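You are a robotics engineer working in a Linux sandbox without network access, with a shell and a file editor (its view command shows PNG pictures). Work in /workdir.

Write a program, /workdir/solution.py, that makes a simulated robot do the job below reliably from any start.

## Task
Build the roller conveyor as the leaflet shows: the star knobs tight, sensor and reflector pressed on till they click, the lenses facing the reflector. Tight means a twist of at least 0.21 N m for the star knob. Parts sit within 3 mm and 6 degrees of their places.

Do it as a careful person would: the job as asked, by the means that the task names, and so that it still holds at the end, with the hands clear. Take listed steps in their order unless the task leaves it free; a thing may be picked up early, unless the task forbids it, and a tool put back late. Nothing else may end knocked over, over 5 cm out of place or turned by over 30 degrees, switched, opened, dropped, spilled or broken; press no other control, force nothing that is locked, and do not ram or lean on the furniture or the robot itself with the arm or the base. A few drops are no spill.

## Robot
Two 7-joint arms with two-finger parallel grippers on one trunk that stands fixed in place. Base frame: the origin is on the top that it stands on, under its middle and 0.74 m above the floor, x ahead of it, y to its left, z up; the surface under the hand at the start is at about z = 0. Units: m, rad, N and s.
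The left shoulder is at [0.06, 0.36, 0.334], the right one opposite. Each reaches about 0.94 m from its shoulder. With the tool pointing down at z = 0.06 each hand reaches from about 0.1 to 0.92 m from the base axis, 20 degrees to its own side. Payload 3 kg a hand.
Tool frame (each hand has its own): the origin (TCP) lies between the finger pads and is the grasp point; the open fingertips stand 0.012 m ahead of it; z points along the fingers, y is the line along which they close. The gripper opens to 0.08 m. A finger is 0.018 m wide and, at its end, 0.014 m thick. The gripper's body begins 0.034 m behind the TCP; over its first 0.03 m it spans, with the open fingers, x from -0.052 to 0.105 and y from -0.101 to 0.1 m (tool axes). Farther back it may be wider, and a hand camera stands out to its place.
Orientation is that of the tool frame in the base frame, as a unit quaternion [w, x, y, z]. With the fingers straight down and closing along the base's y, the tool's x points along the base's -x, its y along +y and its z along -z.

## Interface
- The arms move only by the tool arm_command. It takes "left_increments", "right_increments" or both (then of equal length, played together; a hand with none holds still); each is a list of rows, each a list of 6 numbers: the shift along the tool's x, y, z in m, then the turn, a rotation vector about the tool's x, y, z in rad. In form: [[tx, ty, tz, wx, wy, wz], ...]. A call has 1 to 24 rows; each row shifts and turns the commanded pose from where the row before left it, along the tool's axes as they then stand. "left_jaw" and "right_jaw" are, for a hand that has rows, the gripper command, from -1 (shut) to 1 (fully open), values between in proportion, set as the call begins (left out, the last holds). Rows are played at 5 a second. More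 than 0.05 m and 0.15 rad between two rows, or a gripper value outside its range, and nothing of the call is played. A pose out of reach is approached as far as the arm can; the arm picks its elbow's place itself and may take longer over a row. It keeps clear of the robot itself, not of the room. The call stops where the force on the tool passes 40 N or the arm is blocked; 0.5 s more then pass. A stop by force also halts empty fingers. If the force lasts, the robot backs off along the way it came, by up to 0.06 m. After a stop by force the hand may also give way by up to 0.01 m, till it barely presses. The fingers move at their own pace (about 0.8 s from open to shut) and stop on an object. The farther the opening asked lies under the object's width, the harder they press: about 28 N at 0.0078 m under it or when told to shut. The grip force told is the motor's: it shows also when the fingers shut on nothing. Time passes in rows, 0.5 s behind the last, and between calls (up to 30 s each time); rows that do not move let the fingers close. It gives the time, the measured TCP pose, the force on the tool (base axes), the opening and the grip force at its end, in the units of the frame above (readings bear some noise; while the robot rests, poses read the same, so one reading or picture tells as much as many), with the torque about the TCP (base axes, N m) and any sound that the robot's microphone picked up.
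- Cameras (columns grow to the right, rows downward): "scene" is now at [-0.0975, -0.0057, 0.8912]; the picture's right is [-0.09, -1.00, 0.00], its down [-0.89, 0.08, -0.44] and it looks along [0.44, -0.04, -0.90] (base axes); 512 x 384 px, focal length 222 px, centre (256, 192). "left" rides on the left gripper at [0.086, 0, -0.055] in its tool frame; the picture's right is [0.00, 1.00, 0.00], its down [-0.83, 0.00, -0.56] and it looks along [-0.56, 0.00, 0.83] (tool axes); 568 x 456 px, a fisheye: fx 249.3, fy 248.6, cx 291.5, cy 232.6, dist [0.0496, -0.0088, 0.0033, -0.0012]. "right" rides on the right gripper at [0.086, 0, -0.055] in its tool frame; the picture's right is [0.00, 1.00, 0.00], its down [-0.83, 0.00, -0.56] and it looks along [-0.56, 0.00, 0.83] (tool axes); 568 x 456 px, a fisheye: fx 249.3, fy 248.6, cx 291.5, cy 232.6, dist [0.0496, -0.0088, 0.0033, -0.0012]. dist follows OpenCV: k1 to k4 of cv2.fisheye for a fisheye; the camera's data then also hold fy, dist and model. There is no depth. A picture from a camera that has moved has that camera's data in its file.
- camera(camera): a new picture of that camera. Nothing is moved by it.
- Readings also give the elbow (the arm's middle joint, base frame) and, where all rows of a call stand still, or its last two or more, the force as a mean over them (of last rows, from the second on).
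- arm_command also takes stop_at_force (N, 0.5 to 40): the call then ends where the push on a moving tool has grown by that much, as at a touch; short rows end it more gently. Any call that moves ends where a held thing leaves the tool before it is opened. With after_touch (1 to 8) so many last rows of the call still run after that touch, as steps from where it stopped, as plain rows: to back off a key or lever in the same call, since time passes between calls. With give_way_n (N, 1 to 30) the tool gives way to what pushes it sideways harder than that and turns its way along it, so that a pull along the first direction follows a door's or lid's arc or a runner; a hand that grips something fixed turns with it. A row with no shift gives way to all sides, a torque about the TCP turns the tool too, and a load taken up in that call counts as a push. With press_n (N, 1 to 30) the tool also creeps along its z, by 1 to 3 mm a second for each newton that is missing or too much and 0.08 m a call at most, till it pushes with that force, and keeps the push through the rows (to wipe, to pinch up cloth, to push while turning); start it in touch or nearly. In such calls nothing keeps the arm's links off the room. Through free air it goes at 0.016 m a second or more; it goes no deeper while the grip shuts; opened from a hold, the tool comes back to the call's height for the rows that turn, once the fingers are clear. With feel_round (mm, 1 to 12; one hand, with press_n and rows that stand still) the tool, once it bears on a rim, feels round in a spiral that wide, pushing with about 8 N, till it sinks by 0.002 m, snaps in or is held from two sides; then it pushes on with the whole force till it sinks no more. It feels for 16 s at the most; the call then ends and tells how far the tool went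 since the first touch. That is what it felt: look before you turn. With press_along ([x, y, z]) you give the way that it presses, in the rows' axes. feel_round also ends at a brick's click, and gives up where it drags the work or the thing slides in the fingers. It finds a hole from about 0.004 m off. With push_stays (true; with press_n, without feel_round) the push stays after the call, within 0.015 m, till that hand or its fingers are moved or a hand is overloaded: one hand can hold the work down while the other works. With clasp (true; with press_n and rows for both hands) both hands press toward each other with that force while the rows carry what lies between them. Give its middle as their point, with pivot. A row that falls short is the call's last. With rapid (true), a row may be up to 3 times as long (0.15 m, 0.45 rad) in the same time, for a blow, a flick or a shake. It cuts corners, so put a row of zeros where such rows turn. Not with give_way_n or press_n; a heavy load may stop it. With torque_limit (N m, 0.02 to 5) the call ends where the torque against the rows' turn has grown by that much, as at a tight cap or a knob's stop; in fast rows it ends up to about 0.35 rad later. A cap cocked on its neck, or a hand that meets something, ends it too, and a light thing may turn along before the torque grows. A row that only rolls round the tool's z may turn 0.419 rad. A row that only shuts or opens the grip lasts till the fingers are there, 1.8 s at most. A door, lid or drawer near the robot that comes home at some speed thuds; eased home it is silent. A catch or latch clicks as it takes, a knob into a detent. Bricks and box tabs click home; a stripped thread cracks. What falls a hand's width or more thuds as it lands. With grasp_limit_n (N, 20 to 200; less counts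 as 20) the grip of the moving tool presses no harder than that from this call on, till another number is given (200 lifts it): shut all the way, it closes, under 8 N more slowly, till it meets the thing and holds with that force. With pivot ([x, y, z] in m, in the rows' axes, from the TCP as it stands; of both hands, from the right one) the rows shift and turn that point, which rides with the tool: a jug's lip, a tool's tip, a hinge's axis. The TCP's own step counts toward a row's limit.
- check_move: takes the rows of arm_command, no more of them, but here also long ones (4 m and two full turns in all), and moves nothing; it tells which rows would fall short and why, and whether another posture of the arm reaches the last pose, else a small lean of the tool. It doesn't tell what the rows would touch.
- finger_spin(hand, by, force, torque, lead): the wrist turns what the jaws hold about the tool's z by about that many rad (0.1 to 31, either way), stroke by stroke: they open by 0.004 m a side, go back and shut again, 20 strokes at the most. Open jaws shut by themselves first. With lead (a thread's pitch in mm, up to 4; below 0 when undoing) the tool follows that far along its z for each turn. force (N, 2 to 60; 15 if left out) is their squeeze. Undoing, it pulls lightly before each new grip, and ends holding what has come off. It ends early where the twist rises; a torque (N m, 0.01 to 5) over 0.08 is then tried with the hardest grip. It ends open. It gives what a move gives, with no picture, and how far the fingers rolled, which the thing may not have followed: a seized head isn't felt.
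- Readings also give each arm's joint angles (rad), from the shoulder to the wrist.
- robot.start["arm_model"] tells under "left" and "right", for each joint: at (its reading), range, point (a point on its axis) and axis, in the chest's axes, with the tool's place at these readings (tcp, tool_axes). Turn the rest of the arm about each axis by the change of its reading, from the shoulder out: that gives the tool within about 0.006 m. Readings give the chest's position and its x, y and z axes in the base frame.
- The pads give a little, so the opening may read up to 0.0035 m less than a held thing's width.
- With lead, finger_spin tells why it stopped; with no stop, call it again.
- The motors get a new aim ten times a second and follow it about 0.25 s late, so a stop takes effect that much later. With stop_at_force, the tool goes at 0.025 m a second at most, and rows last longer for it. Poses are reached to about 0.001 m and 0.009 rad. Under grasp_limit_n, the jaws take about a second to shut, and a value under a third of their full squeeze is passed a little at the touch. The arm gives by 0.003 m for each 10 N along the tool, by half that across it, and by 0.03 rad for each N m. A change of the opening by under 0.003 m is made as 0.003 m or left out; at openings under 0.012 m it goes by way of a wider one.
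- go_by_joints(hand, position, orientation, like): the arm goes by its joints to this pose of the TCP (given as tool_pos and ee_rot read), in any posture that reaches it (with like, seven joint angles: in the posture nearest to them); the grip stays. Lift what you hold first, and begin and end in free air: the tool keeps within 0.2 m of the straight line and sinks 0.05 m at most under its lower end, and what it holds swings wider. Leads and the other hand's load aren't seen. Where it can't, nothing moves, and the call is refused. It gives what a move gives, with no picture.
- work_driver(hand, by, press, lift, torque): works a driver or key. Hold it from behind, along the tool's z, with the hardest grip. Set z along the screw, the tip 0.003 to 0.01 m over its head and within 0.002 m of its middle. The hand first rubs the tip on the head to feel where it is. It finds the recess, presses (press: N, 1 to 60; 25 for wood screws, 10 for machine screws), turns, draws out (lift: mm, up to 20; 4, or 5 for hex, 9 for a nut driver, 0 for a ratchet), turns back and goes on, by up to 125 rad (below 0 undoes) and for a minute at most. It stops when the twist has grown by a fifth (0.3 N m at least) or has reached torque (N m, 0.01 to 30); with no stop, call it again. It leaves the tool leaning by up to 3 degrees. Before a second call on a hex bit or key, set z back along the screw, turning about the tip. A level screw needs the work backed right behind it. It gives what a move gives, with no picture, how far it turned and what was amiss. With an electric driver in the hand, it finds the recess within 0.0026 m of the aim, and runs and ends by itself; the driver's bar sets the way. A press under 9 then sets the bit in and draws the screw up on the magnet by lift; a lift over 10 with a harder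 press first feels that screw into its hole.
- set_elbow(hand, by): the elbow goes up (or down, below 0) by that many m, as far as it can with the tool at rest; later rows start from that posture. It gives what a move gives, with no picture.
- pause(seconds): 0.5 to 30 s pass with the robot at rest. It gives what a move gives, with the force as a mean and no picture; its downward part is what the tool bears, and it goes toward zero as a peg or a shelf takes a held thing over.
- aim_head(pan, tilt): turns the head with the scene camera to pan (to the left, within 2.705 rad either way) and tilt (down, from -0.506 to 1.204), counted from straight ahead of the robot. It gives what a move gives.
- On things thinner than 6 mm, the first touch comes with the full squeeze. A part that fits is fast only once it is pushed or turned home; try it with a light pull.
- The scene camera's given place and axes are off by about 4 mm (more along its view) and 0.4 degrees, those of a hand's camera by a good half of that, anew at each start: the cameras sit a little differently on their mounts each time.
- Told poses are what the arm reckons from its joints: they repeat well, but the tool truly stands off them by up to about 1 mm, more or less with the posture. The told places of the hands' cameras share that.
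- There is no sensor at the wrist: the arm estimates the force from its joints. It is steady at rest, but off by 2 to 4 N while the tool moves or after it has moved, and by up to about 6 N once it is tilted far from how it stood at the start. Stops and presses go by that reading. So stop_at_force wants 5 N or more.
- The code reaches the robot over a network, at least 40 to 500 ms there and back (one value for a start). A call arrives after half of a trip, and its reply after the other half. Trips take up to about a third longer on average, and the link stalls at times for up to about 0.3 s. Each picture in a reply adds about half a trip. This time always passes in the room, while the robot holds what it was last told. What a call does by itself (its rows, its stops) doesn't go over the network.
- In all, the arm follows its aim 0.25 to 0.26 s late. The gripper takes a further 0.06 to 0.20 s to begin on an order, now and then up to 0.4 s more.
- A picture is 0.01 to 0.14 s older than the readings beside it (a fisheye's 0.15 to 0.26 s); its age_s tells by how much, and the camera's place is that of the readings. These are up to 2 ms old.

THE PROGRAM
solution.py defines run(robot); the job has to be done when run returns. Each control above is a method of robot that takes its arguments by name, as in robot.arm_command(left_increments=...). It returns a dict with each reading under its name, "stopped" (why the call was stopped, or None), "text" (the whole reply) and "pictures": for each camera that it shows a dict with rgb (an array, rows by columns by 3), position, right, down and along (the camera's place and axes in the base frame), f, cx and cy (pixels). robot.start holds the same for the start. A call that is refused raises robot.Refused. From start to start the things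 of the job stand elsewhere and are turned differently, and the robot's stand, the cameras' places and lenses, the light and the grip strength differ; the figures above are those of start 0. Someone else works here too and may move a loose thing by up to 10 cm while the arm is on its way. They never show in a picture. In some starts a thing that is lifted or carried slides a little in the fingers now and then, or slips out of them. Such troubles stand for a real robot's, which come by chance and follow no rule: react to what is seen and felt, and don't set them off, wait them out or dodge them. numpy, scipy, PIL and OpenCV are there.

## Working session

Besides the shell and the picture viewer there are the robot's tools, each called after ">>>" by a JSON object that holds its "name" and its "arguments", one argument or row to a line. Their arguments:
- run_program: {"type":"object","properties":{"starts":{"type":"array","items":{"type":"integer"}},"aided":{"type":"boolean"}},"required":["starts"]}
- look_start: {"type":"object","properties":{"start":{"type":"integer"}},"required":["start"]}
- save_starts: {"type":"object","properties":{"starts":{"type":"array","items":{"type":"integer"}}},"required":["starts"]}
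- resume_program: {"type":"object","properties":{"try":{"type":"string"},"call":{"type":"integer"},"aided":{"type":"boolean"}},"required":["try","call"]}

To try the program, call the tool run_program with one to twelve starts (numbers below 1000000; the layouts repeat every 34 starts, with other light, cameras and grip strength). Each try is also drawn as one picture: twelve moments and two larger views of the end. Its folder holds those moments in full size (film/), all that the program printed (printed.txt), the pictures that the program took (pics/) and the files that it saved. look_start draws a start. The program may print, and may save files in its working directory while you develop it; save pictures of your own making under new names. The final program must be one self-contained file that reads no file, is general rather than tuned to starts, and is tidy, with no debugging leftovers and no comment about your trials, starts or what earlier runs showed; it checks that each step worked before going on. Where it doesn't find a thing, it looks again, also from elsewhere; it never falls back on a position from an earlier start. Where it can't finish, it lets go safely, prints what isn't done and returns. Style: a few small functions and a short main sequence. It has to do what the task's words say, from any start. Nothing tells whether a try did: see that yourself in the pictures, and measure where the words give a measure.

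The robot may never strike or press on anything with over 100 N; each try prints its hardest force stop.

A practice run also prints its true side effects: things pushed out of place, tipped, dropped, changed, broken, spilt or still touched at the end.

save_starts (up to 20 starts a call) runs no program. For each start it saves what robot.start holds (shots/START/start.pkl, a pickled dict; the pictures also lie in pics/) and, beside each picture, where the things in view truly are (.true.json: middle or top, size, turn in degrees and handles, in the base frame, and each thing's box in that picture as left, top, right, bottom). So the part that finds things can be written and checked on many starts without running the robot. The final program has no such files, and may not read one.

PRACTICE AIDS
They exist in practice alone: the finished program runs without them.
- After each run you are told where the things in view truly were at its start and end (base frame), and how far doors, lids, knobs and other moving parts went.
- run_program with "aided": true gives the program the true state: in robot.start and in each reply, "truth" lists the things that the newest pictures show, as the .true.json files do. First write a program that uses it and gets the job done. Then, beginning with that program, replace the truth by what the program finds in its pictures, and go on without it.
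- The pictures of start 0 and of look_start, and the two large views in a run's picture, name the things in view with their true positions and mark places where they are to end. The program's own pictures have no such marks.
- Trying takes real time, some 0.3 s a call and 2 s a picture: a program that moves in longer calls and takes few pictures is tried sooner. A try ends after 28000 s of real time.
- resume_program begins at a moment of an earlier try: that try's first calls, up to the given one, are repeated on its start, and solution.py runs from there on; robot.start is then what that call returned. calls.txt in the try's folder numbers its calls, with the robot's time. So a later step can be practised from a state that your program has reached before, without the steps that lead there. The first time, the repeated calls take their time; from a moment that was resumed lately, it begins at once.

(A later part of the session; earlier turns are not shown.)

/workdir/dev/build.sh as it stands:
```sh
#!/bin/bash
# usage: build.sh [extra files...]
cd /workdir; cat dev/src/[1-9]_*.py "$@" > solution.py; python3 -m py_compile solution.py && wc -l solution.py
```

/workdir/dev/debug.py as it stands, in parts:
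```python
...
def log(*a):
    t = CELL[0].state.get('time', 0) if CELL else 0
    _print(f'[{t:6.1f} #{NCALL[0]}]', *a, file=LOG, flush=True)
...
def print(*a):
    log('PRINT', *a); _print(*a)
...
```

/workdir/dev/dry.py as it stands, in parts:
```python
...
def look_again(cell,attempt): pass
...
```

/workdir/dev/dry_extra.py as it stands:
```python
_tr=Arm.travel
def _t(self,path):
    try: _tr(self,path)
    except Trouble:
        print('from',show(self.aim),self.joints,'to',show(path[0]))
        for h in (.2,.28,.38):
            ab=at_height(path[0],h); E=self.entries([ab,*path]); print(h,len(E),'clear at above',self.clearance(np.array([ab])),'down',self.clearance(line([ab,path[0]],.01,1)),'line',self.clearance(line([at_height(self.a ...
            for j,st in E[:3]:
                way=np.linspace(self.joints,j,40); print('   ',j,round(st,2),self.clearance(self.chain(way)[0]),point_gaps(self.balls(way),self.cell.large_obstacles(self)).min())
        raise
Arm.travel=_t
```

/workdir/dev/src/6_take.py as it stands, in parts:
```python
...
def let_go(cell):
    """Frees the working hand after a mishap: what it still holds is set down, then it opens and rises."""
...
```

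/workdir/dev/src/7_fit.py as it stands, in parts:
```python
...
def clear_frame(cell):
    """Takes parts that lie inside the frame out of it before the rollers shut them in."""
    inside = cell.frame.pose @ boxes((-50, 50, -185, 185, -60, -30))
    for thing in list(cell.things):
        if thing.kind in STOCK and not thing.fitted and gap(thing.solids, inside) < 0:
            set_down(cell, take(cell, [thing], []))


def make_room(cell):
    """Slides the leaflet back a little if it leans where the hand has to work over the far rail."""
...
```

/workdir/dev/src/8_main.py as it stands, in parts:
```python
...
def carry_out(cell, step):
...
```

```bash
cd /workdir && cat dev/src/6_*.py dev/src/7_*.py dev/src/8_*.py
```

```text
# ---------------------------------------------------------------- taking parts and setting them down

HOVER = 0.06


def spread_fingers(kind):
    return kind.width + 2 * kind.play


@lru_cache(maxsize=None)
def grasps(kind):
    """Tool poses in a part's axes, as (cost, pose, pose once the fingers have squared the part)."""
    result = []
    tilts = [*product((0, -10, 10, -20, 20, -30, 30), (0, -5, 5, -9, 9, -13, 13)), *product((-38, 45, 55), (0, -6, 6))]
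    for yaw, skew, offset, height, (pitch, roll) in product(
            range(0, 360, 360 // kind.symmetry), (0, -10, 10, -20, 20, 28) if kind is KNOB else (0,),
            kind.offsets, kind.heights, tilts):
        square = turn(z=yaw * DEG) @ pointing_down(-offset * MM, 0, height * MM) @ turn(y=pitch * DEG)
        cost = (0.1 * kind.offsets.index(offset) + 0.2 * kind.heights.index(height)
                + 0.025 * (abs(skew) + abs(pitch)) + 0.1 * abs(roll))
        result.append((cost, turn(z=skew * DEG) @ square @ turn(x=roll * DEG), square))
    return result


def way_out(cell, thing):
    """The least level shift after which a thing can be lifted past the frame."""
    for length, angle in product((0, 0.01, 0.02, 0.03, 0.045), np.arange(8) * np.pi / 4):
        slide = shift(length * np.cos(angle), length * np.sin(angle))
        lift = line([slide @ thing.pose, raised(slide @ thing.pose, 0.07)], 0.01, 1)
        way = line([thing.pose, slide @ thing.pose], 0.004, 1)
        now = gap(thing.solids, cell.frame.solids)
        if (gap(lift[:, None] @ thing.kind.solids, cell.frame.solids) > 4 * MM
                and gap(way[:, None] @ thing.kind.solids, cell.solids(thing)) >= min(now, 0) - MM):
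            return slide
    return np.eye(4)


def tightness(kind, path, obstacles):
    """The cost of the open hand's coming near things on a path."""
    room = gap(line(path, 0.012, 1)[:, None] @ hand_boxes(spread_fingers(kind)), obstacles, 8 * MM)
    return 2 * (1 - room / (8 * MM)) ** 2 if room > MM else np.inf


def awkwardness(arm, path):
    """The cost of an arm's following a path."""
    entries = arm.entries(path)
    shunned = sum(norm(difference(path[0], bad) * LEVER) < 0.04 for bad in arm.shunned)
    if not entries or not any(arm.outlets(np.array([joints for joints, _ in entries[:16]]), path[0])):
        return np.inf
    return max(entries[0][1] - 0.5, 0) + 2 * shunned


def best_target(arm, kind, grip, targets, obstacles):
    """The target at which an arm can best put a part that it holds with this grip, as (cost, target)."""
    def costs(tool):
        yield 0.2 * abs(heading(tool @ turn(y=np.pi)))
        yield tightness(kind, [raised(tool, 0.05), tool], obstacles)
        yield awkwardness(arm, [raised(tool, 0.04), tool])

    return cheapest((target, costs(target @ inv(grip))) for target in targets)


def turnable(kind, grip):
    """A knob can be screwed on only if it is held along the tool's axis."""
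    return kind is not KNOB or grip[2, 2] < -0.997


def choose(cell, things, targets):
    """The thing, the arm and the grasp that suit best, if possible so that it can go straight to a target."""
    kind, known = things[0].kind, {}
    slides = {thing: way_out(cell, thing) for thing in things}
    around = {thing: cell.obstacles(thing) for thing in things}

    def once(key, function):
        if key not in known:
            known[key] = function()
        return known[key]

    def onward(thing, arm, grip):
        return min(best_target(arm, kind, grip, targets, around[thing])[0], 3) if turnable(kind, grip) else 3

    def costs(thing, arm, cost, grasp, square):
        tool, slide = thing.pose @ grasp, slides[thing]
        yield cost + 0.2 * arm.parked + 0.3 * (arm.side * tool[1, 3] < -0.1) + apart(tool, (targets or [tool])[0])
        path = [raised(tool, HOVER), tool, slide @ tool, raised(slide @ tool, HOVER)]
        yield once((thing, grasp.tobytes()), lambda: tightness(kind, path, around[thing]))
        yield 0.5 * hidden((raised(tool, 0.03) @ arm.mount)[:3, 3], raised(thing.pose, kind.half[2])[None, :3, 3], around[thing])[0]
        if targets:
            yield once((arm, square.tobytes()), lambda: onward(thing, arm, inv(square)))
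        yield once((thing, arm, grasp[:3, :3].tobytes()), lambda: awkwardness(arm, path))

    _, best = cheapest(((thing, arm, grasp, square, slides[thing]), costs(thing, arm, cost, grasp, square))
                       for cost, grasp, square in grasps(kind) for thing in things for arm in cell.arms)
    if best is None:
        raise Trouble(f'no hand gets at the {kind.name}')
    return best


def look_at(cell, point, bearing):
    """A close picture of a point from a bearing, taken by the hand that gets there best, or None."""
    def costs(arm, cost, tool):
        yield cost + 0.5 * arm.parked + 0.2 * abs(heading(tool @ turn(y=np.pi)))
        camera = tool @ arm.mount
        sight = apply(inv(camera), point)
        screens = np.concatenate([tool @ finger_boxes(arm.opening), tool @ HAND, ROBOT_BODY, cell.leaflet.solids])
        in_view = sight[2] > 0.62 * norm(sight) and not hidden(camera[:3, 3], point[None], screens)[0]
        yield 0 if in_view and arm.clearance(tool[None]) > 0.012 else np.inf
        yield awkwardness(arm, [tool])

    tools = [(0.3 * abs(aside) + abs(pitch) + 10 * (distance - 0.1),
              shift(*point) @ turn(z=bearing) @ shift(distance, 0, distance) @ pointing_down(0, 0, 0, np.pi + aside)
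              @ turn(y=pitch) @ shift(-0.086, 0, 0.055))
             for aside, pitch, distance in product(np.linspace(-1.5, 1.5, 7), (0, -0.4, 0.4), (0.11, 0.15))]
    for _, (arm, tool) in islice(ranked(((arm, tool), costs(arm, cost, tool)) for cost, tool in tools for arm in cell.arms), 2):
        cell.use(arm)
        with suppress(NoWay):
            return views_from(arm, [tool])[0]
    return None


def confirm(cell, thing, views, doubt):
    """Measures a lying thing anew in those views in which it is not hidden."""
    blockers, outline = cell.solids(thing), apply(thing.pose, thing.kind.edges[:, 0])
    views = [view for view in views if np.mean(view.sharpness(outline, blockers) > 0) > 0.3]
    if views:
        place, share = fit(views, thing.kind, lengthwise(thing.pose), (doubt, doubt, 0.7, 0.5, 0.5, doubt), blockers,
                           (2 + 2 * doubt, 4, 3, 2, 1.5))
        if share < 0.35:
            raise Trouble(f'the {thing.kind.name} is no longer where it was')
        thing.pose = place


def lens_showing(view, face):
    """How far the face of a sensor or reflector shows the lenses' colour; None if it is not well in view."""
    eye = apply(inv(face), view.camera[:3, 3])
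    lens = np.mgrid[9.5:10, -2:2.1:2, 1:13:1.5].reshape(3, -1).T * MM
    return view.colour('lens', apply(face, lens)[None]).mean() if eye[0] > 0.25 * norm(eye) else None


def find_front(cell, thing):
    """Turns the pose of a sensor or reflector so that its x points out of the face with the lenses."""
    inward, views, unseen = np.arctan2(*(cell.frame.pose - thing.pose)[1::-1, 3]), [], {0, 1, 2, 3}
    for bearing in inward + np.array([0, 2, -2, 1, -1, 3]):
        view = look_at(cell, thing.pose[:3, 3], bearing)
        if view is None:
            continue
        views.append(view)
        confirm(cell, thing, [view], 3)
        showing = {k: lens_showing(view, thing.pose @ turn(z=k * np.pi / 2)) for k in unseen}
        unseen = {k for k in unseen if (showing[k] or 0) > 0.3} or {k for k in unseen if showing[k] is None}
        if len(unseen) < 2:
            break
    if len(unseen) not in (1, 2):
        raise Trouble(f'the front of the {thing.kind.name} is not to be seen')
    faces = [thing.pose @ turn(z=k * np.pi / 2) for k in unseen]
    thing.pose = fit(views, thing.kind, faces, (1, 1, 0.5, 0.5, 0.5, 2), cell.solids(thing))[0]


def inspect(arm, view):
    """Measures how the held thing sits in the fingers, also after it has slid in them."""
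    kind = arm.held.kind
    if not arm.holds():
        raise Trouble(f'the {kind.name} is not in the fingers')
    start = arm.pose @ arm.grip
    place, share = fit([view], kind, lengthwise(start), (0.5, 0.4, 0.05, 0.05, 0.05, 0.3), NOTHING)
    slid, slid_share = fit([view], kind, [start], (4, 0.5, 3, 0.5, 5, 0.5), NOTHING, (16, 12, 8, 6, 4, 3, 2, 1.5))
    if slid_share > share + 0.12:
        place, share = slid, slid_share
    arm.grip = inv(arm.pose) @ place


def approach(cell, things, targets):
    """Brings an open hand over the thing that suits best; returns what was chosen."""
    for _ in range(4):
        thing, arm, grasp, _, slide = choice = choose(cell, things, targets)
        tool = thing.pose @ grasp
        cell.use(arm)
        arm.set_fingers(spread_fingers(thing.kind))
        with suppress(NoWay):
            arm.travel([raised(tool, HOVER), tool, slide @ tool, raised(slide @ tool, HOVER)])
            return choice
    raise Trouble(f'no arm finds a way to the {things[0].kind.name}')


def take(cell, things, targets):
    """Picks one of the things up and returns the arm that holds it."""
    thing, arm, grasp, square, slide = approach(cell, things, targets)
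    views = [arm.look()]
    confirm(cell, thing, views, 3)
    depth = thing.kind.half[2] - grasp[2, 3] + 0.012
    arm.move(raised(thing.pose @ grasp, depth + 0.012), rest=1)
    views.append(arm.look())
    confirm(cell, thing, views[1:], 1.5)
    confirm(cell, thing, views, 1)
    tool = thing.pose @ grasp
    arm.move(raised(tool, depth + 0.004), tool, stop_at_force=12)
    arm.set_fingers(0)
    arm.held, arm.grip = thing, inv(square)
    if not arm.holds():
        raise Trouble(f'the fingers missed the {thing.kind.name}')
    arm.move(slide @ tool, raised(slide @ tool, 0.05), rest=1)
    inspect(arm, arm.look())
    return arm


def release(arm, height=0.05):
    thing = arm.held
    thing.pose, arm.held = arm.pose @ arm.grip, None
    arm.set_fingers(spread_fingers(thing.kind))
    arm.move(raised(arm.aim, height), rest=1)


def set_down(cell, arm):
    """Stands the held thing on a free spot of the table, where a hand gets at it well."""
    thing, kind = arm.held, arm.held.kind
    now, others = arm.pose @ arm.grip, cell.obstacles(thing)[1:]
    around = boxes((-45, 45, -45, 45, 0, 10), (-100, 100, -100, 100, 30, 100))

    def costs(spot):
        yield norm(difference(now, spot) * LEVER) + 10 * max(0.33 - np.hypot(spot[0, 3] - 0.06, abs(spot[1, 3]) - 0.36), 0)
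        room = gap(spot @ kind.solids, others, 0.06)
        yield 20 * (0.06 - room) + (gap(spot @ around, others) < 0) if room > 0.02 else np.inf
        yield best_target(arm, kind, arm.grip, [spot], cell.obstacles(thing))[0]

    spots = [shift(x, y, kind.half[2]) @ turn(z=heading(now) + k * np.pi / 2)
             for x, y, k in product(np.arange(0.2, 0.63, 0.03), np.arange(-0.54, 0.55, 0.03), range(4))]
    for _, spot in islice(ranked((spot, costs(spot)) for spot in spots), 0, 12, 3):
        tool = spot @ inv(arm.grip)
        with suppress(NoWay):
            arm.travel([raised(tool, 0.04), tool])
            arm.move(raised(tool, 0.008))
            arm.command([raised(tool, -1.5 * MM)], step=0.002, stop_at_force=6)
            release(arm)
            thing.pose = shift(*thing.pose[:2, 3], kind.half[2]) @ turn(z=heading(thing.pose))
            return
    raise Trouble(f'there is no free spot for the {kind.name}')


def fetch(cell, things, targets):
    """Gets a thing into a hand so that it can be put at one of the targets; returns the arm and that target."""
    for _ in range(3):
        if things[0].kind in (SENSOR, REFLECTOR):
            find_front(cell, things[0])
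        arm = take(cell, things, targets)
        things = [arm.held]
        cost, target = best_target(arm, arm.held.kind, arm.grip, targets, cell.obstacles(arm.held))
        if cost < np.inf and turnable(arm.held.kind, arm.grip):
            return arm, target
        set_down(cell, arm)
    raise Trouble(f'no grip on the {things[0].kind.name} suits its place')


def let_go(cell):
    """Frees the working hand after a mishap: what it still holds is set down, then it opens and rises."""
    arm = min(cell.arms, key=lambda arm: arm.parked)
    if arm.holds():
        try:
            arm.move(raised(arm.aim, 0.04), stop_at_force=12)
            set_down(cell, arm)
        except Trouble:
            arm.command([at_height(arm.aim, 0.013)], stop_at_force=8)
    arm.held = None
    arm.set_fingers(max(arm.opening, arm.width + 0.008))
    arm.command([at_height(arm.aim, max(arm.aim[2, 3], 0.15))])


# ---------------------------------------------------------------- fitting the parts

TIGHT = 0.38  # N m: the twist that a star knob is given, with a margin for the reading's error
PITCH = 0.001
THREAD_TURNS = 6
LOBE = np.pi / 3
MOST_PUSH = 0.04  # by which the leaflet may be moved


def aligned(cell, arm, target):
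    """The tool pose that brings the held thing to its target, from one picture of both it and the frame."""
    view = arm.look()
    inspect(arm, view)
    blockers = np.concatenate([cell.solids(cell.frame, arm.held), arm.pose @ arm.grip @ arm.held.kind.solids])
    frame, share = fit([view], FRAME, [cell.frame.pose], (1.5, 1.5, 0.7, 0.15, 0.15, 0.25), blockers)
    return (frame if share > 0.4 else cell.frame.pose) @ inv(cell.frame.pose) @ target @ inv(arm.grip)


def lower(cell, arm, target, depth, left):
    """Lowers the held thing into its seat of some depth till no more than `left` remains; returns the tool's goal."""
    tool = target @ inv(arm.grip)
    arm.travel([raised(tool, depth + 0.015), tool])
    for _ in range(3):
        arm.move(raised(aligned(cell, arm, target), depth + 0.003), rest=1, stop_at_force=10)
        tool = aligned(cell, arm, target)
        arm.command([raised(tool, depth + 0.001), raised(tool, -0.002)], step=0.002, stop_at_force=8)
        if arm.holds() and arm.pose[2, 3] - tool[2, 3] > left:
            arm.press(8, rest=2, feel_round=2.5)
        if not arm.holds():
            raise Trouble(f'the {arm.held.kind.name} has left the fingers')
        if arm.pose[2, 3] - tool[2, 3] < left:
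            return tool
        arm.move(at_height(arm.aim, tool[2, 3] + depth + 0.012), rest=1)
    raise Trouble(f'the {arm.held.kind.name} does not go in')


def lay_in(cell, arm, target, depth):
    lower(cell, arm, target, depth, 0.003)


def press_on(cell, arm, target, depth):
    """Pushes the held sensor or reflector onto its peg till it clicks."""
    tool = lower(cell, arm, target, depth, depth - 0.003)
    for push in (15, 25, 35):
        reply = arm.press(push, rest=10)
        if 'click' in reply['text']:
            return
    raise Trouble(f'the {arm.held.kind.name} does not click')


def roll_range(arm, tool):
    """How far back and on the hand is free to roll from a pose, in whole lobes of a knob."""
    def free(angle):
        poses = line([tool, tool @ turn(z=angle / 2), tool @ turn(z=angle)], 1, 0.15)
        room = gap(poses[:, None] @ hand_boxes(spread_fingers(KNOB)), arm.cell.obstacles(arm.held))
        joints = arm.track(arm.joints[None], poses)
        return room > 3 * MM and arm.strain(joints)[0] < np.inf and np.minimum(joints - arm.low, arm.high - joints)[0, -1, 6] > 0.1

    back, on = (next(k for k in (3, 2, 1, 0) if k == 0 or free(sign * k * LOBE)) for sign in (-1, 1))
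    if back + on == 0:
        raise Trouble('the hand has no room to turn the star knob')
    while back + on > 4:
        back, on = (back - 1, on) if back > on else (back, on - 1)
    return -back * LOBE, on * LOBE


def roll_open(arm, centre, start, end):
    """Lets a knob go and rolls the hand round it."""
    arm.set_fingers(spread_fingers(KNOB))
    arm.move(*[centre @ turn(z=angle) for angle in np.linspace(start, end, 3)], angle=0.4)


def screw_on(cell, arm, target, depth):
    """Starts the held knob on its stud and turns it, stroke by stroke, till two strokes in a row find it tight."""
    tool = lower(cell, arm, target, depth, depth - 0.0045)
    centre = pointing_down(*(tool @ arm.grip)[:2, 3], target[2, 3] + 0.011, heading(tool @ turn(y=np.pi)))
    back, on = roll_range(arm, centre)
    turned, snug, end = 0.0, False, 0.0
    while turned < 2 * np.pi * (THREAD_TURNS + 4):
        start = end - LOBE * np.floor((end - back + 0.1) / LOBE)
        roll_open(arm, raised(centre, PITCH * max(THREAD_TURNS - turned / (2 * np.pi), 0)), end, start)
        arm.set_fingers(0)
        if not arm.holds():
            raise Trouble('the star knob has left its stud')
        before, goals = arm.pose, [arm.aim @ turn(z=share * (on - start)) for share in (0.5, 1)]
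        stroke = partial(arm.press, 6) if turned < 2 * np.pi else arm.command
        stopped = stroke(goals, angle=0.08 if snug else 0.4, torque_limit=TIGHT)['stopped']
        end = start + (difference(before, arm.pose)[5] + 0.5) % (2 * np.pi) - 0.5
        if stopped and snug and end - start < 0.4:
            roll_open(arm, centre, end, end - LOBE * round(end / LOBE))
            arm.grip = inv(centre) @ shift(*centre[:2, 3], target[2, 3]) @ turn(z=heading(centre))
            return
        if end - start > 2:
            centre[:2, 3] = (before + arm.pose)[:2, 3] / 2
        turned, snug = turned + max(end - start, 0.1), bool(stopped)
    raise Trouble('the star knob does not get tight')


def sits(cell, thing, target, views):
    """Tells whether a thing that was let go shows in its place, and notes where it is."""
    kind, blockers = thing.kind, cell.solids(thing)
    expected = shift(*target[:3, 3]) @ turn(z=heading(thing.pose))
    place, share = fit(views, kind, lengthwise(expected), (1, 1, 0.3, 0.2, 0.2, 1), blockers)
    astray, astray_share = fit(views, kind, [thing.pose, raised(thing.pose, 0.006)], (3, 3, 4, 4, 4, 4), blockers,
                               (12, 8, 6, 4, 3, 2, 1.5))
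    thing.pose = astray if astray_share > share + 0.12 else place
    return max(share, astray_share) > 0.35 and apart(thing.pose, target) < 2.8 * MM and thing.pose[2, 2] > np.cos(4 * DEG)


def check_seat(cell, arm, thing, target):
    """Looks whether a thing sits in its place, in doubt also from another side."""
    views = [arm.look()]
    if not sits(cell, thing, target, views):
        bearing = np.arctan2(*(views[0].camera - target)[1::-1, 3]) + 1.2
        views += filter(None, [look_at(cell, target[:3, 3], bearing)])
        if not sits(cell, thing, target, views):
            raise Trouble(f'the {thing.kind.name} does not sit in its place')
    thing.fitted = True


def clear_frame(cell):
    """Takes parts that lie inside the frame out of it before the rollers shut them in."""
    inside = cell.frame.pose @ boxes((-50, 50, -185, 185, -60, -30))
    for thing in list(cell.things):
        if thing.kind in STOCK and not thing.fitted and gap(thing.solids, inside) < 0:
            set_down(cell, take(cell, [thing], []))


def make_room(cell):
    """Slides the leaflet back a little if it leans where the hand has to work over the far rail."""
    find_leaflet(cell)
    spots = [(26, 18, 90), *[(y, 37, yaw) for y in STUDS for yaw in (-30, 30)]]
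    hands = np.array([cell.frame.pose @ pointing_down(RAIL_MIDDLE * MM, y * MM, z * MM, yaw * DEG) @ hand_boxes(0.04)
                      for y, z, yaw in spots])
    leaflet, spare = cell.leaflet, MOST_PUSH - cell.pushed
    if gap(hands, leaflet.solids) > 3 * MM or spare < 5 * MM:
        return
    way = next((way for way in np.arange(0.01, spare, 0.005)
                if gap(hands, leaflet.pose @ shift(way) @ LEAFLET.solids) > 8 * MM), spare)
    before, after = (leaflet.pose @ pointing_down(x, 0, 0.076) @ turn(y=-25 * DEG) for x in (0.017, 0.027 + way))
    arm = min(cell.arms, key=lambda arm: awkwardness(arm, [before, after]) + 0.2 * arm.parked)
    cell.use(arm)
    arm.set_fingers(OPEN)
    arm.travel([raised(before, 0.04), before, after])
    arm.command([before, after], stop_at_force=12)
    cell.pushed += way
    arm.move(before, raised(before, 0.04))
    find_leaflet(cell)


# ---------------------------------------------------------------- the job

@dataclass
class Step:
    name: str
    kind: Kind
    place: tuple  # x, y, z in mm and the turn in degrees, in the frame's axes
    depth: float  # of its seat
    fasten: callable
    prepare: callable = None

    def targets(self, frame):
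        ways = 1 if self.fasten is press_on else self.kind.symmetry
        return [frame @ shift(*np.array(self.place[:3]) * MM) @ turn(z=(self.place[3] + 360 * k / ways) * DEG)
                for k in range(ways)]


STEPS = [
    Step('drive roller', DRIVE_ROLLER, (0, NOTCHES[0], -8.5, 0), 0.012, lay_in, clear_frame),
    *[Step(f'steel roller {k}', STEEL_ROLLER, (0, NOTCHES[k], -8.5, 0), 0.012, lay_in, clear_frame) for k in range(1, 7)],
    Step('far side guide', GUIDE, (RAIL_MIDDLE, 26, 8, 90), 0.028, lay_in, make_room),
    Step('near side guide', GUIDE, (-RAIL_MIDDLE, 26, 8, 90), 0.028, lay_in),
    *[Step(f'star knob {k + 1}', KNOB, (x, y, 27.5, 0), 0.012, screw_on)
      for k, (y, x) in enumerate(product(STUDS, (RAIL_MIDDLE, -RAIL_MIDDLE)))],
    Step('light sensor', SENSOR, (RAIL_MIDDLE, PEG, 18, 180), 0.011, press_on),
    Step('reflector', REFLECTOR, (-RAIL_MIDDLE, PEG, 18, 0), 0.011, press_on),
    Step('end stop', END_STOP, (0, SLOT, -1, 0), 0.024, lay_in)]


def carry_out(cell, step):
    if step.prepare:
        step.prepare(cell)
    if not cell.loose(step.kind):
        raise Trouble(f'no loose {step.kind.name} is to be seen')
    arm, target = fetch(cell, cell.loose(step.kind), step.targets(cell.frame.pose))
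    thing = arm.held
    step.fasten(cell, arm, target, step.depth)
    release(arm)
    check_seat(cell, arm, thing, target)


def install(cell, step):
    """Carries a step out; after a mishap it lets go, looks the table over and tries again."""
    for attempt in range(4):
        try:
            if attempt:
                look_again(cell, attempt)
            return carry_out(cell, step)
        except Trouble as trouble:
            print(f'{step.name}: {trouble}')
            let_go(cell)
    raise Trouble(f'gave up on the {step.name}')


def run(robot):
    cell, open_steps = Cell(robot), list(STEPS)
    try:
        survey(cell)
        while open_steps:
            install(cell, open_steps[0])
            open_steps.pop(0)
    except Trouble as trouble:
        print(f'Stopped: {trouble}. Not done: {", ".join(step.name for step in open_steps)}.')
    for arm in cell.arms:
        arm.command([at_height(arm.aim, max(arm.aim[2, 3], 0.25))])
```

```bash
cd /workdir && cat dev/debug.py; cat dev/lg.sh; cat dev/dry.py; dev/build.sh dev/debug.py
```

```text
# ---- development logging
import pickle, time, traceback
np.set_printoptions(precision=2, suppress=True, linewidth=220)
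LOG = open('log.txt', 'w'); SHOTS = []; CELL = []; NCALL = [0]
def log(*a):
    t = CELL[0].state.get('time', 0) if CELL else 0
    _print(f'[{t:6.1f} #{NCALL[0]}]', *a, file=LOG, flush=True)
def show(P): 
    return f'{P[:3,3]*1000}{Rotation.from_matrix(P[:3,:3]).as_rotvec()/DEG}'
def dshow(A, B):
    d = difference(A, B); return f'{d[:3]*1000}{d[3:]/DEG}'
_init = Cell.__init__
def _i(self, robot):
    _init(self, robot); CELL[:] = [self]
Cell.__init__ = _i
_ir = Arm.in_reach
def _r(self, w):
    NCALL[0] += 1; r = _ir(self, w)
    if not r: log('not in reach')
    return r
Arm.in_reach = _r
_do = Cell.do
def _d(self, control, **kw):
    NCALL[0] += 1; r = _do(self, control, **kw)
    side = kw.get('hand') or ('left' if 'left_increments' in kw else 'right')
    opts = {k: v for k, v in kw.items() if 'increments' not in k and k not in ('like', 'position', 'orientation')}
    known = ('time', 'left_', 'right_', 'chest', 'head', 'stopped', 'text', 'pictures', 'truth')
    extra = {k: v for k, v in r.items() if not k.startswith(known) and 'joints allow' not in k}
    SNAP[NCALL[0]] = snapshot()
    log(control, side, len(kw.get(side + '_increments', [])), opts, np.array(r[side + '_tool_pos']) * 1000, 'F', np.array(r[side + '_force']), 'T', r[side + '_ft_torque'][2], 'w', r[side + '_width'], (r['stopped'] or '').replace('; the commanded pose now lies on the row\'s line, as far along as the tool got', ''), extra or '')
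    return r
Cell.do = _d
_look = Arm.look
def _l(self):
    robot = self.cell.robot; got = []
    class Spy:
        def camera(s, **k):
            got.append(robot.camera(**k)); return got[0]
    self.cell.robot = Spy()
    try: v = _look(self)
    finally: self.cell.robot = robot
    NCALL[0] += 1; v.n = len(SHOTS); tr = got[0].get('truth')
    if isinstance(tr, dict): tr = tr.get('things', tr)
    SHOTS.append(dict(truth=tr, name=self.name, call=NCALL[0], pic={k: x for k, x in v.lens.items() if k != 'rgb'}, tool=self.pose, mount=self.mount, width=float(self.reading('width')), fits=[]))
    log('look', self.name, v.n); return v
Arm.look = _l
SNAP = {}
KINDS = [FRAME, LEAFLET, *RACKS, *STOCK]
def snapshot():
    c = CELL[0]
    ix = lambda t: None if t is None else c.things.index(t) if t in c.things else None
    return dict(things=[(KINDS.index(t.kind), {k: v for k, v in vars(t).items() if k != 'kind'}) for t in c.things], model=c.robot.start['arm_model'],
                arms=[{k: (ix(v) if k == 'held' else v) for k, v in vars(a).items() if k in ('aim', 'agreed', 'opening', 'held', 'grip', 'mount', 'parked', 'solids', 'links')} for a in c.arms])
def restore(robot, folder, call):
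    snaps = pickle.load(open(f'/workdir/runs/{folder}/snaps.pkl', 'rb')); s = snaps[min(k for k in snaps if k > call) if call + 1 in snaps and False else max(k for k in snaps if k <= call)]
    robot.start.setdefault('arm_model', s['model'])
    robot.start['pictures'] = pickle.load(open('/workdir/shots/0/start.pkl', 'rb'))['pictures']
    c = Cell(robot); NCALL[0] = call
    for k, v in s['things']:
        t = Thing(KINDS[k], v['pose']); vars(t).update(v); c.things.append(t)
    c.frame, c.leaflet = [next(t for t in c.things if t.kind is k) for k in (FRAME, LEAFLET)]
    for a, v in zip(c.arms, s['arms']):
        vars(a).update(v); a.held = None if v['held'] is None else c.things[v['held']]; a.aim = a.pose
    return c
QUIET = []
_find = Cell.find
def _f(self, kind, views, *a, **k):
    QUIET.append(1)
    try: r = _find(self, kind, views, *a, **k)
    finally: QUIET.pop()
    log('find', kind.name, [v.n for v in views], [show(p) for p in r]); return r
Cell.find = _f
_fit = fit
def true_error(kind, place, truth):
    c = [t for t in truth or [] if t['name'] == kind.name]
    if not c: return ''
    t = min(c, key=lambda t: norm(place[:3, 3] - t['centre']))
    err = (place[:3, 3] - t['centre']) * 1000
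    return f"ERR {np.round(err @ place[:3, :3], 1)} yaw {(heading(place) / DEG - t['yaw'] + 15) % 30 - 15:.1f} tilt {np.arccos(min(1, abs(place[2, 2]))) / DEG:.1f}/{t['tilt']}"
def fit(views, kind, start, spread, blockers, *a, **k):
    r = _fit(views, kind, start, spread, blockers, *a, **k); start = start[0]
    if len(views) <= 3 and not QUIET:
        log('   fit', kind.name, [v.n for v in views], dshow(start, r[0]), f'{r[1]:.2f}', true_error(kind, r[0], SHOTS[views[-1].n]['truth']))
        for v in views: SHOTS[v.n]['fits'].append((kind.name, start, r[0], r[1], np.float32(blockers), spread))
    return r
def save_state(name='state.pkl'):
    c = CELL[0]
    pickle.dump(dict(things=[(t.kind.name, t.kind.half, t.pose, t.fitted) for t in c.things], mounts=[a.mount for a in c.arms]), open(name, 'wb'))
def finish():
    pickle.dump(SHOTS, open('shots.pkl', 'wb'))
    pickle.dump(SNAP, open('snaps.pkl', 'wb'))
    if CELL: save_state()
_print = print
def print(*a):
    log('PRINT', *a); _print(*a)
_run = run
def run(robot):
    try:
        _run(robot)
    except Exception:
        log(traceback.format_exc()); _print(traceback.format_exc()[-300:])
    finally:
        finish()
#!/bin/bash
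# lg.sh run from to : compact log between call numbers
awk -v a=$2 -v b=$3 '{ if (match($0,/#[0-9]+\]/)) n=substr($0,RSTART+1,RLENGTH-2)+0; if (n>=a && n<=b) print }' /workdir/runs/$1/log.txt | sed -E 's/^\[ *[0-9.]+ //; s/arm_command/cmd/; s/ +/ /g; s/stopped in row ([0-9]+) \([a-z]+ hand\): /STOP\1 /; s/the force on the tool changed by as much as was asked/touch/; s/; the commanded pose is now the measured one//; s/\{\}//; s/stop_at_force/saf/; s/'"'"'//g' | cut -c1-${4:-200}
"""dry run of the planner with a kinematic fake robot: python3 dev/dry.py main.py starts..."""
import sys, time, traceback; sys.path.insert(0,'/workdir/dev')
from data import *
exec(code()+(open(sys.argv[1]).read() if sys.argv[1]!='-' else ''))
np.set_printoptions(precision=1,suppress=True,linewidth=200)
import os; VERB=os.environ.get('V')
LEAF=pickle.load(open('/workdir/dev/leaf.pkl','rb'))
def log(*a):
    if VERB: print(*a)
def show(P): return f'{P[:3,3]*1000}{Rotation.from_matrix(P[:3,:3]).as_rotvec()/DEG}'
dshow=lambda a,b:''
save_state=lambda *a:None
def world(s):
    T=truth(s); F=shift(.407,round((LEAF[s][0][1,3]-.043)/.1)*.1+.043,.06); W={FRAME:[F]}
    L=F@LEAF[s][1]; W[LEAFLET]=[shift(L[0,3],L[1,3],.006)@turn(z=heading(L))]
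    while gap(W[LEAFLET][0]@LEAFLET.solids,F@FRAME.solids)<0: W[LEAFLET][0]=shift(.002)@W[LEAFLET][0]
    if s==27: T.append(dict(name='light sensor',centre=[.18,-.385,.018],yaw=-100))
    for k in STOCK:
        W[k]=[shift(*t['centre'][:2],k.height)@turn(z=(t['yaw']+{END_STOP:90,SENSOR:-90,REFLECTOR:90}.get(k,0))*DEG) for t in T if t['name']==k.name]
    R=W[DRIVE_ROLLER]+W[STEEL_ROLLER]
    for k,sg in zip(RACKS,(1,-1)):
        r=[p for p in R if (p[1,3]-F[1,3])*sg>0]; W[k]=[shift(*np.mean([p[:2,3] for p in r],0),.011)@turn(z=heading(r[0]))]
    return W
class Fake:
    class Refused(Exception): pass
    def __init__(s,n):
        s.start=pickle.load(open(f'/workdir/shots/{n}/start.pkl','rb')); s.st={k:v for k,v in s.start.items() if k not in('pictures',)}; s.t=0; s.calls=0; s.notes=[]; s.aims={}
    def arm(s,n): return [a for a in CELL[0].arms if a.name==n][0]
    def put(s,a,q):
        P=a.chain(q[None])[0][0]; s.st=dict(s.st); s.st[a.name+'_joint angles']=q; s.st[a.name+'_tool_pos']=P[:3,3]
        s.st[a.name+'_ee_rot']=np.roll(Rotation.from_matrix(P[:3,:3]).as_quat(),1); s.st.update(stopped=None,text='tight click',time=s.t,sound='click'); s.calls+=1; return s.st
    def rows(s,a,rows):
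        P=a.aim; ps=[P]
        for r in rows: P=P@pose(r[:3],r[3:]); ps.append(P)
        return line(ps,.02,.1)
    def arm_command(s,**k):
        n='left' if 'left_increments' in k else 'right'; a=s.arm(n); P=s.aims.get(n,a.pose); ps=[P]
        for r in k[n+'_increments']:
            assert norm(r[:3])<=.05 and (norm(r[3:])<=.15 or (norm(r[:5])==0 and abs(r[5])<=.419)),r
            P=P@pose(r[:3],r[3:]); ps.append(P)
        s.aims[n]=P; ps=line(ps,.02,.1); tr=a.track(a.joints[None],ps)[0]; s.t+=.2*len(k[n+'_increments'])+.8
        if (tr<a.low).any() or (tr>a.high).any(): s.notes.append(f'LIMIT {n} {show(P)}')
        room=a.room(a.balls(tr)).min()
        if room<-.005: s.notes.append(f'LINK {room:.3f} {show(P)}')
        if 'torque_limit' in k:
            s.spins=getattr(s,'spins',0)+1
            if s.spins%4 in (3,0): s.aims.pop(n); st=s.put(a,a.joints); st['stopped']='torque now the measured one'; return st
        st=s.put(a,tr[-1])
        if n+'_jaw' in k:
            w=(k[n+'_jaw']+1)*.04
            if w<.001:
                t=min((t for t in a.cell.things if t.kind in STOCK),key=lambda t:apart(t.pose,P)); w=(a.held or t).kind.width-.001
            st[n+'_width']=w
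        return st
    def check_move(s,**k):
        n='left' if 'left_increments' in k else 'right'; a=s.arm(n); tr=a.track(a.joints[None],s.rows(a,k[n+'_increments']))[0]; s.t+=.3
        return dict(text='bad' if (tr<a.low).any() or (tr>a.high).any() else 'every row is in reach')
    def go_by_joints(s,hand,position,orientation,like):
        a=s.arm(hand); s.t+=3; s.aims.pop(hand,None); return s.put(a,np.array(like))
    def finger_spin(s,hand,**k):
        a=s.arm(hand); s.t+=10; return s.put(a,a.joints)
    def pause(s,**k): return s.st
CELL=[]; _init=Cell.__init__
def _i(self,robot): _init(self,robot); CELL[:]=[self]
Cell.__init__=_i
class V0:
    def __init__(s,a): s.camera=a.pose@a.mount; s.a=a
    def colour(s,name,pts):
        k=min((SENSOR,REFLECTOR),key=lambda k:min([norm(t.pose[:3,3]-pts[0].mean(0)) for t in s.a.cell.things if t.kind is k]))
        t=[t for t in s.a.cell.things if t.kind is k][0]
        return np.array(float(apply(inv(t.pose),pts[0]).mean(0)[0]>.008))
Arm.look=lambda self:V0(self)
def fit(views,kind,start,*a,**k): return min(start,key=lambda p:-p[0,:3]@W[kind][0][0,:3]) if kind in (SENSOR,REFLECTOR) else start[0],.9
def confirm(*a): pass
def sweep(views,kind,*a,**k): return [(W[kind][0],1)]
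def calibrate(arm,views,frame): return W[FRAME][0]
Cell.find=lambda self,kind,views,count,*a,**k:[W[kind][0]@shift(self.pushed)] if kind is LEAFLET else W[kind][:count]
def look_again(cell,attempt): pass
import builtins
def print(*a,**k):
    if 'flush' in k or VERB: builtins.print(*a,**k)
    else: CELL[0].robot.notes.append('!!'+' '.join(map(str,a)))
_choose=choose
def choose(cell,things,targets):
    t0=time.time(); r=_choose(cell,things,targets); thing,arm,g,sq,sl=r[:5]; T=thing.pose@g
    ang=Rotation.from_matrix((turn(z=-heading(T@turn(y=np.pi)))@T@turn(y=np.pi))[:3,:3]).as_rotvec()/DEG
    room=gap(line([raised(T,.06),T],.01,1)[:,None]@hand_boxes(spread_fingers(thing.kind)),cell.obstacles(thing))*1000
    odd=abs(ang).max()>35 or room<2 or time.time()-t0>20
    txt=f"{thing.kind.name.split()[-1]}{np.round(thing.pose[:2,3]*1000).astype(int)} {arm.name[0]} yaw{heading(T@turn(y=np.pi))/DEG:.0f} tilt{np.round(ang[:2]).astype(int)} off{np.round(g[[0,2],3]*1000)} slide{np.round(sl[:2,3]*1000).astype(int)} room{room:.1f} {time.time()-t0:.0f}s"
    log(txt)
    if odd: cell.robot.notes.append(txt)
    return r
_sd=set_down
def set_down(cell,arm,*a):
    t=arm.held; _sd(cell,arm,*a); cell.robot.notes.append(f'setdown{np.round(t.pose[:2,3]*1000).astype(int)}')
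def check_seat(cell,arm,thing,target): thing.pose=target; thing.fitted=True
_rr=roll_range
def roll_range(arm,tool):
    r=_rr(arm,tool)
    if r[1]-r[0]<3: arm.cell.robot.notes.append(f'range{np.round(np.array(r)/DEG)}')
    return r
if VERB and os.path.exists('/workdir/dev/dry_extra.py'): exec(open('/workdir/dev/dry_extra.py').read())
for s in map(int,sys.argv[2:]):
    SEED=s; W=world(s); R=Fake(s); t0=time.time()
    try: run(R); res='ok'
    except BaseException as e:
        res='FAIL '+repr(e)
        if VERB or not isinstance(e,(Trouble,SystemExit)): traceback.print_exc()
    print(s,res,f'sim{R.t:.0f}s real{time.time()-t0:.0f}s calls{R.calls} push{CELL[0].pushed*1000:.0f}',' | '.join(dict.fromkeys(n[:75] for n in R.notes))[:420],flush=True)
1530 solution.py
```

```bash
cd /workdir && cat > /tmp/m.py <<'EOF'


def install(cell, step):
    for attempt in range(3):
        try:
            if attempt:
                look_again(cell, attempt)
            log('STEP', step.name)
            return carry_out(cell, step)
        except Trouble as trouble:
            print(f'{step.name}: {trouble}')
            let_go(cell)
STEPS = STEPS[7:]
STEPS[0].prepare = lambda cell: (clear_frame(cell), make_room(cell))
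EOF
dev/build.sh /tmp/m.py dev/debug.py
```

```text
1544 solution.py
```

>>> {"name": "run_program", "arguments": {
  "starts": [5,25,16,9],
  "aided": true
}}

```text
start 5: the program ran to its end; ended at 729 s after 413 calls; force stops 0; side effects: rt sensor is still touched; picture: runs/021_start5/film.png
truly, at the start (base frame, m): drive roller middle [0.441, 0.267, 0.02], turned -97.0 degrees; steel roller middle [0.395, 0.273, 0.02], turned -97.0 degrees; steel roller middle [0.487, 0.262, 0.02], turned -97.0 degrees; steel roller middle [0.532, 0.256, 0.02], turned -97.0 degrees; steel roller middle [0.358, -0.399, 0.02], turned -90.0 degrees; steel roller middle [0.404, -0.399, 0.02], turned -90.0 degrees; steel roller middle [0.45, -0.399, 0.02], turned -90.0 degrees; side guide middle [0.189, -0.065, 0.008], turned -78.0 degrees; side guide middle [0.275, -0.07, 0.008], turned -88.0 degrees; end stop middle [0.206, -0.314, 0.023], turned 6.0 degrees; star knob middle [0.176, 0.193, 0.012], turned -112.0 degrees; star knob middle [0.257, -0.256, 0.012], turned -75.0 degrees; star knob middle [0.278, 0.201, 0.012], turned -61.0 degrees; star knob middle [0.284, -0.336, 0.012], turned -68.0 degrees; light sensor middle [0.281, -0.403, 0.018], turned -104.0 degrees; reflector middle [0.214, 0.283, 0.018], turned -83.0 degrees
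truly, at the end (base frame, m): drive roller middle [0.441, 0.267, 0.02], turned -97.0 degrees; steel roller middle [0.395, 0.273, 0.02], turned -97.0 degrees; steel roller middle [0.487, 0.262, 0.02], turned -97.0 degrees; steel roller middle [0.532, 0.256, 0.02], turned -97.0 degrees; steel roller middle [0.358, -0.399, 0.02], turned -90.0 degrees; steel roller middle [0.404, -0.399, 0.02], turned -90.0 degrees; steel roller middle [0.45, -0.399, 0.02], turned -90.0 degrees; side guide middle [0.482, -0.031, 0.068], turned 90.0 degrees; side guide middle [0.331, -0.031, 0.068], turned -90.0 degrees; end stop middle [0.206, -0.314, 0.023], turned 6.0 degrees; star knob middle [0.483, 0.089, 0.087], turned 85.0 degrees; star knob middle [0.483, -0.151, 0.087], turned 88.0 degrees; star knob middle [0.331, 0.089, 0.087], turned -91.0 degrees; star knob middle [0.331, -0.151, 0.087], turned -49.0 degrees; light sensor middle [0.483, -0.203, 0.078], turned -90.0 degrees; reflector middle [0.214, 0.283, 0.018], turned -83.0 degrees
ments)
                 ~~~~~~~~~~~~~~~~~~~~~~~~~~~~^^^^^^^^^^^^^
           ~~~~~~~~~~~~^^
Refused: 35 is not a number from 1 to 30

start 25: the program ran to its end; ended at 917 s after 432 calls; force stops 0; side effects: rt sensor is still touched; picture: runs/021_start25/film.png
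truly, at the start (base frame, m): drive roller middle [0.441, 0.396, 0.02], turned -75.0 degrees; steel roller middle [0.397, 0.384, 0.02], turned -75.0 degrees; steel roller middle [0.485, 0.408, 0.02], turned -75.0 degrees; steel roller middle [0.53, 0.42, 0.02], turned -75.0 degrees; steel roller middle [0.42, -0.334, 0.02], turned -62.0 degrees; steel roller middle [0.461, -0.312, 0.02], turned -62.0 degrees; steel roller middle [0.502, -0.291, 0.02], turned -62.0 degrees; side guide middle [0.193, 0.097, 0.008], turned -88.0 degrees; side guide middle [0.252, 0.021, 0.008], turned -89.0 degrees; end stop middle [0.165, -0.226, 0.023], turned 36.0 degrees; star knob middle [0.17, 0.291, 0.012], turned -109.0 degrees; star knob middle [0.291, -0.179, 0.012], turned -115.0 degrees; star knob middle [0.301, 0.315, 0.012], turned -65.0 degrees; star knob middle [0.269, -0.233, 0.012], turned -99.0 degrees; light sensor middle [0.293, -0.301, 0.018], turned -109.0 degrees; reflector middle [0.229, 0.293, 0.018], turned -66.0 degrees
truly, at the end (base frame, m): drive roller middle [0.441, 0.396, 0.02], turned -75.0 degrees; steel roller middle [0.397, 0.384, 0.02], turned -75.0 degrees; steel roller middle [0.485, 0.408, 0.02], turned -75.0 degrees; steel roller middle [0.53, 0.42, 0.02], turned -75.0 degrees; steel roller middle [0.42, -0.334, 0.02], turned -62.0 degrees; steel roller middle [0.461, -0.312, 0.02], turned -62.0 degrees; steel roller middle [0.502, -0.291, 0.02], turned -62.0 degrees; side guide middle [0.483, 0.069, 0.068], turned -90.0 degrees; side guide middle [0.331, 0.07, 0.068], turned -90.0 degrees; end stop middle [0.165, -0.226, 0.023], turned 36.0 degrees; star knob middle [0.331, -0.051, 0.087], turned 135.0 degrees; star knob middle [0.483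, -0.051, 0.087], turned 18.0 degrees; star knob middle [0.331, 0.189, 0.087], turned -150.0 degrees; star knob middle [0.483, 0.189, 0.087], turned -168.0 degrees; light sensor middle [0.483, -0.103, 0.078], turned -90.0 degrees; reflector middle [0.229, 0.293, 0.018], turned -66.0 degrees
ments)
                 ~~~~~~~~~~~~~~~~~~~~~~~~~~~~^^^^^^^^^^^^^
           ~~~~~~~~~~~~^^
Refused: 35 is not a number from 1 to 30

start 16: the program ran to its end; ended at 911 s after 466 calls; force stops 0; side effects: rt sensor is still touched; picture: runs/021_start16/film.png
truly, at the start (base frame, m): drive roller middle [0.491, 0.412, 0.02], turned -112.0 degrees; steel roller middle [0.448, 0.429, 0.02], turned -112.0 degrees; steel roller middle [0.534, 0.395, 0.02], turned -112.0 degrees; steel roller middle [0.577, 0.378, 0.02], turned -112.0 degrees; steel roller middle [0.487, -0.287, 0.02], turned -95.0 degrees; steel roller middle [0.533, -0.291, 0.02], turned -95.0 degrees; steel roller middle [0.579, -0.295, 0.02], turned -95.0 degrees; side guide middle [0.165, 0.055, 0.008], turned -103.0 degrees; side guide middle [0.238, 0.092, 0.008], turned -90.0 degrees; end stop middle [0.23, -0.269, 0.023], turned 15.0 degrees; star knob middle [0.239, 0.315, 0.012], turned -99.0 degrees; star knob middle [0.381, -0.177, 0.012], turned -84.0 degrees; star knob middle [0.347, 0.323, 0.012], turned -115.0 degrees; star knob middle [0.2, -0.132, 0.012], turned -64.0 degrees; light sensor middle [0.396, -0.29, 0.018], turned -81.0 degrees; reflector middle [0.261, 0.406, 0.018], turned -72.0 degrees
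truly, at the end (base frame, m): drive roller middle [0.491, 0.412, 0.02], turned -112.0 degrees; steel roller middle [0.448, 0.429, 0.02], turned -112.0 degrees; steel roller middle [0.534, 0.395, 0.02], turned -112.0 degrees; steel roller middle [0.577, 0.378, 0.02], turned -112.0 degrees; steel roller middle [0.487, -0.287, 0.02], turned -95.0 degrees; steel roller middle [0.533, -0.291, 0.02], turned -95.0 degrees; steel roller middle [0.579, -0.295, 0.02], turned -95.0 degrees; side guide middle [0.483, 0.069, 0.068], turned 90.0 degrees; side guide middle [0.331, 0.07, 0.068], turned 90.0 degrees; end stop middle [0.23, -0.269, 0.023], turned 15.0 degrees; star knob middle [0.331, -0.051, 0.087], turned 28.0 degrees; star knob middle [0.331, 0.189, 0.087], turned -92.0 degrees; star knob middle [0.483, -0.051, 0.087], turned 87.0 degrees; star knob middle [0.483, 0.189, 0.087], turned 141.0 degrees; light sensor middle [0.483, -0.103, 0.078], turned -90.0 degrees; reflector middle [0.261, 0.406, 0.018], turned -72.0 degrees
ments)
                 ~~~~~~~~~~~~~~~~~~~~~~~~~~~~^^^^^^^^^^^^^
           ~~~~~~~~~~~~^^
Refused: 35 is not a number from 1 to 30

start 9: the program ran to its end; ended at 837 s after 427 calls; force stops 0; side effects: rt sensor is still touched; picture: runs/021_start9/film.png
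truly, at the start (base frame, m): drive roller middle [0.424, 0.298, 0.02], turned -77.0 degrees; steel roller middle [0.379, 0.288, 0.02], turned -77.0 degrees; steel roller middle [0.469, 0.308, 0.02], turned -77.0 degrees; steel roller middle [0.514, 0.318, 0.02], turned -77.0 degrees; steel roller middle [0.349, -0.324, 0.02], turned -89.0 degrees; steel roller middle [0.395, -0.323, 0.02], turned -89.0 degrees; steel roller middle [0.441, -0.322, 0.02], turned -89.0 degrees; side guide middle [0.208, -0.064, 0.008], turned -93.0 degrees; side guide middle [0.286, -0.03, 0.008], turned -94.0 degrees; end stop middle [0.153, -0.226, 0.023], turned 3.0 degrees; star knob middle [0.217, 0.131, 0.012], turned -118.0 degrees; star knob middle [0.274, -0.225, 0.012], turned -56.0 degrees; star knob middle [0.381, 0.039, 0.012], turned -97.0 degrees; star knob middle [0.226, -0.313, 0.012], turned -70.0 degrees; light sensor middle [0.279, -0.443, 0.018], turned -126.0 degrees; reflector middle [0.188, 0.271, 0.018], turned -120.0 degrees
truly, at the end (base frame, m): drive roller middle [0.424, 0.298, 0.02], turned -77.0 degrees; steel roller middle [0.379, 0.288, 0.02], turned -77.0 degrees; steel roller middle [0.469, 0.308, 0.02], turned -77.0 degrees; steel roller middle [0.514, 0.318, 0.02], turned -77.0 degrees; steel roller middle [0.349, -0.324, 0.02], turned -89.0 degrees; steel roller middle [0.395, -0.323, 0.02], turned -89.0 degrees; steel roller middle [0.441, -0.322, 0.02], turned -89.0 degrees; side guide middle [0.483, -0.03, 0.068], turned 90.0 degrees; side guide middle [0.332, -0.032, 0.068], turned 90.0 degrees; end stop middle [0.153, -0.226, 0.023], turned 3.0 degrees; star knob middle [0.331, 0.089, 0.087], turned -165.0 degrees; star knob middle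 [0.483, -0.151, 0.087], turned 88.0 degrees; star knob middle [0.483, 0.089, 0.087], turned -99.0 degrees; star knob middle [0.331, -0.151, 0.087], turned 60.0 degrees; light sensor middle [0.483, -0.203, 0.078], turned -90.0 degrees; reflector middle [0.188, 0.271, 0.018], turned -120.0 degrees
ments)
                 ~~~~~~~~~~~~~~~~~~~~~~~~~~~~^^^^^^^^^^^^^
           ~~~~~~~~~~~~^^
Refused: 35 is not a number from 1 to 30
```

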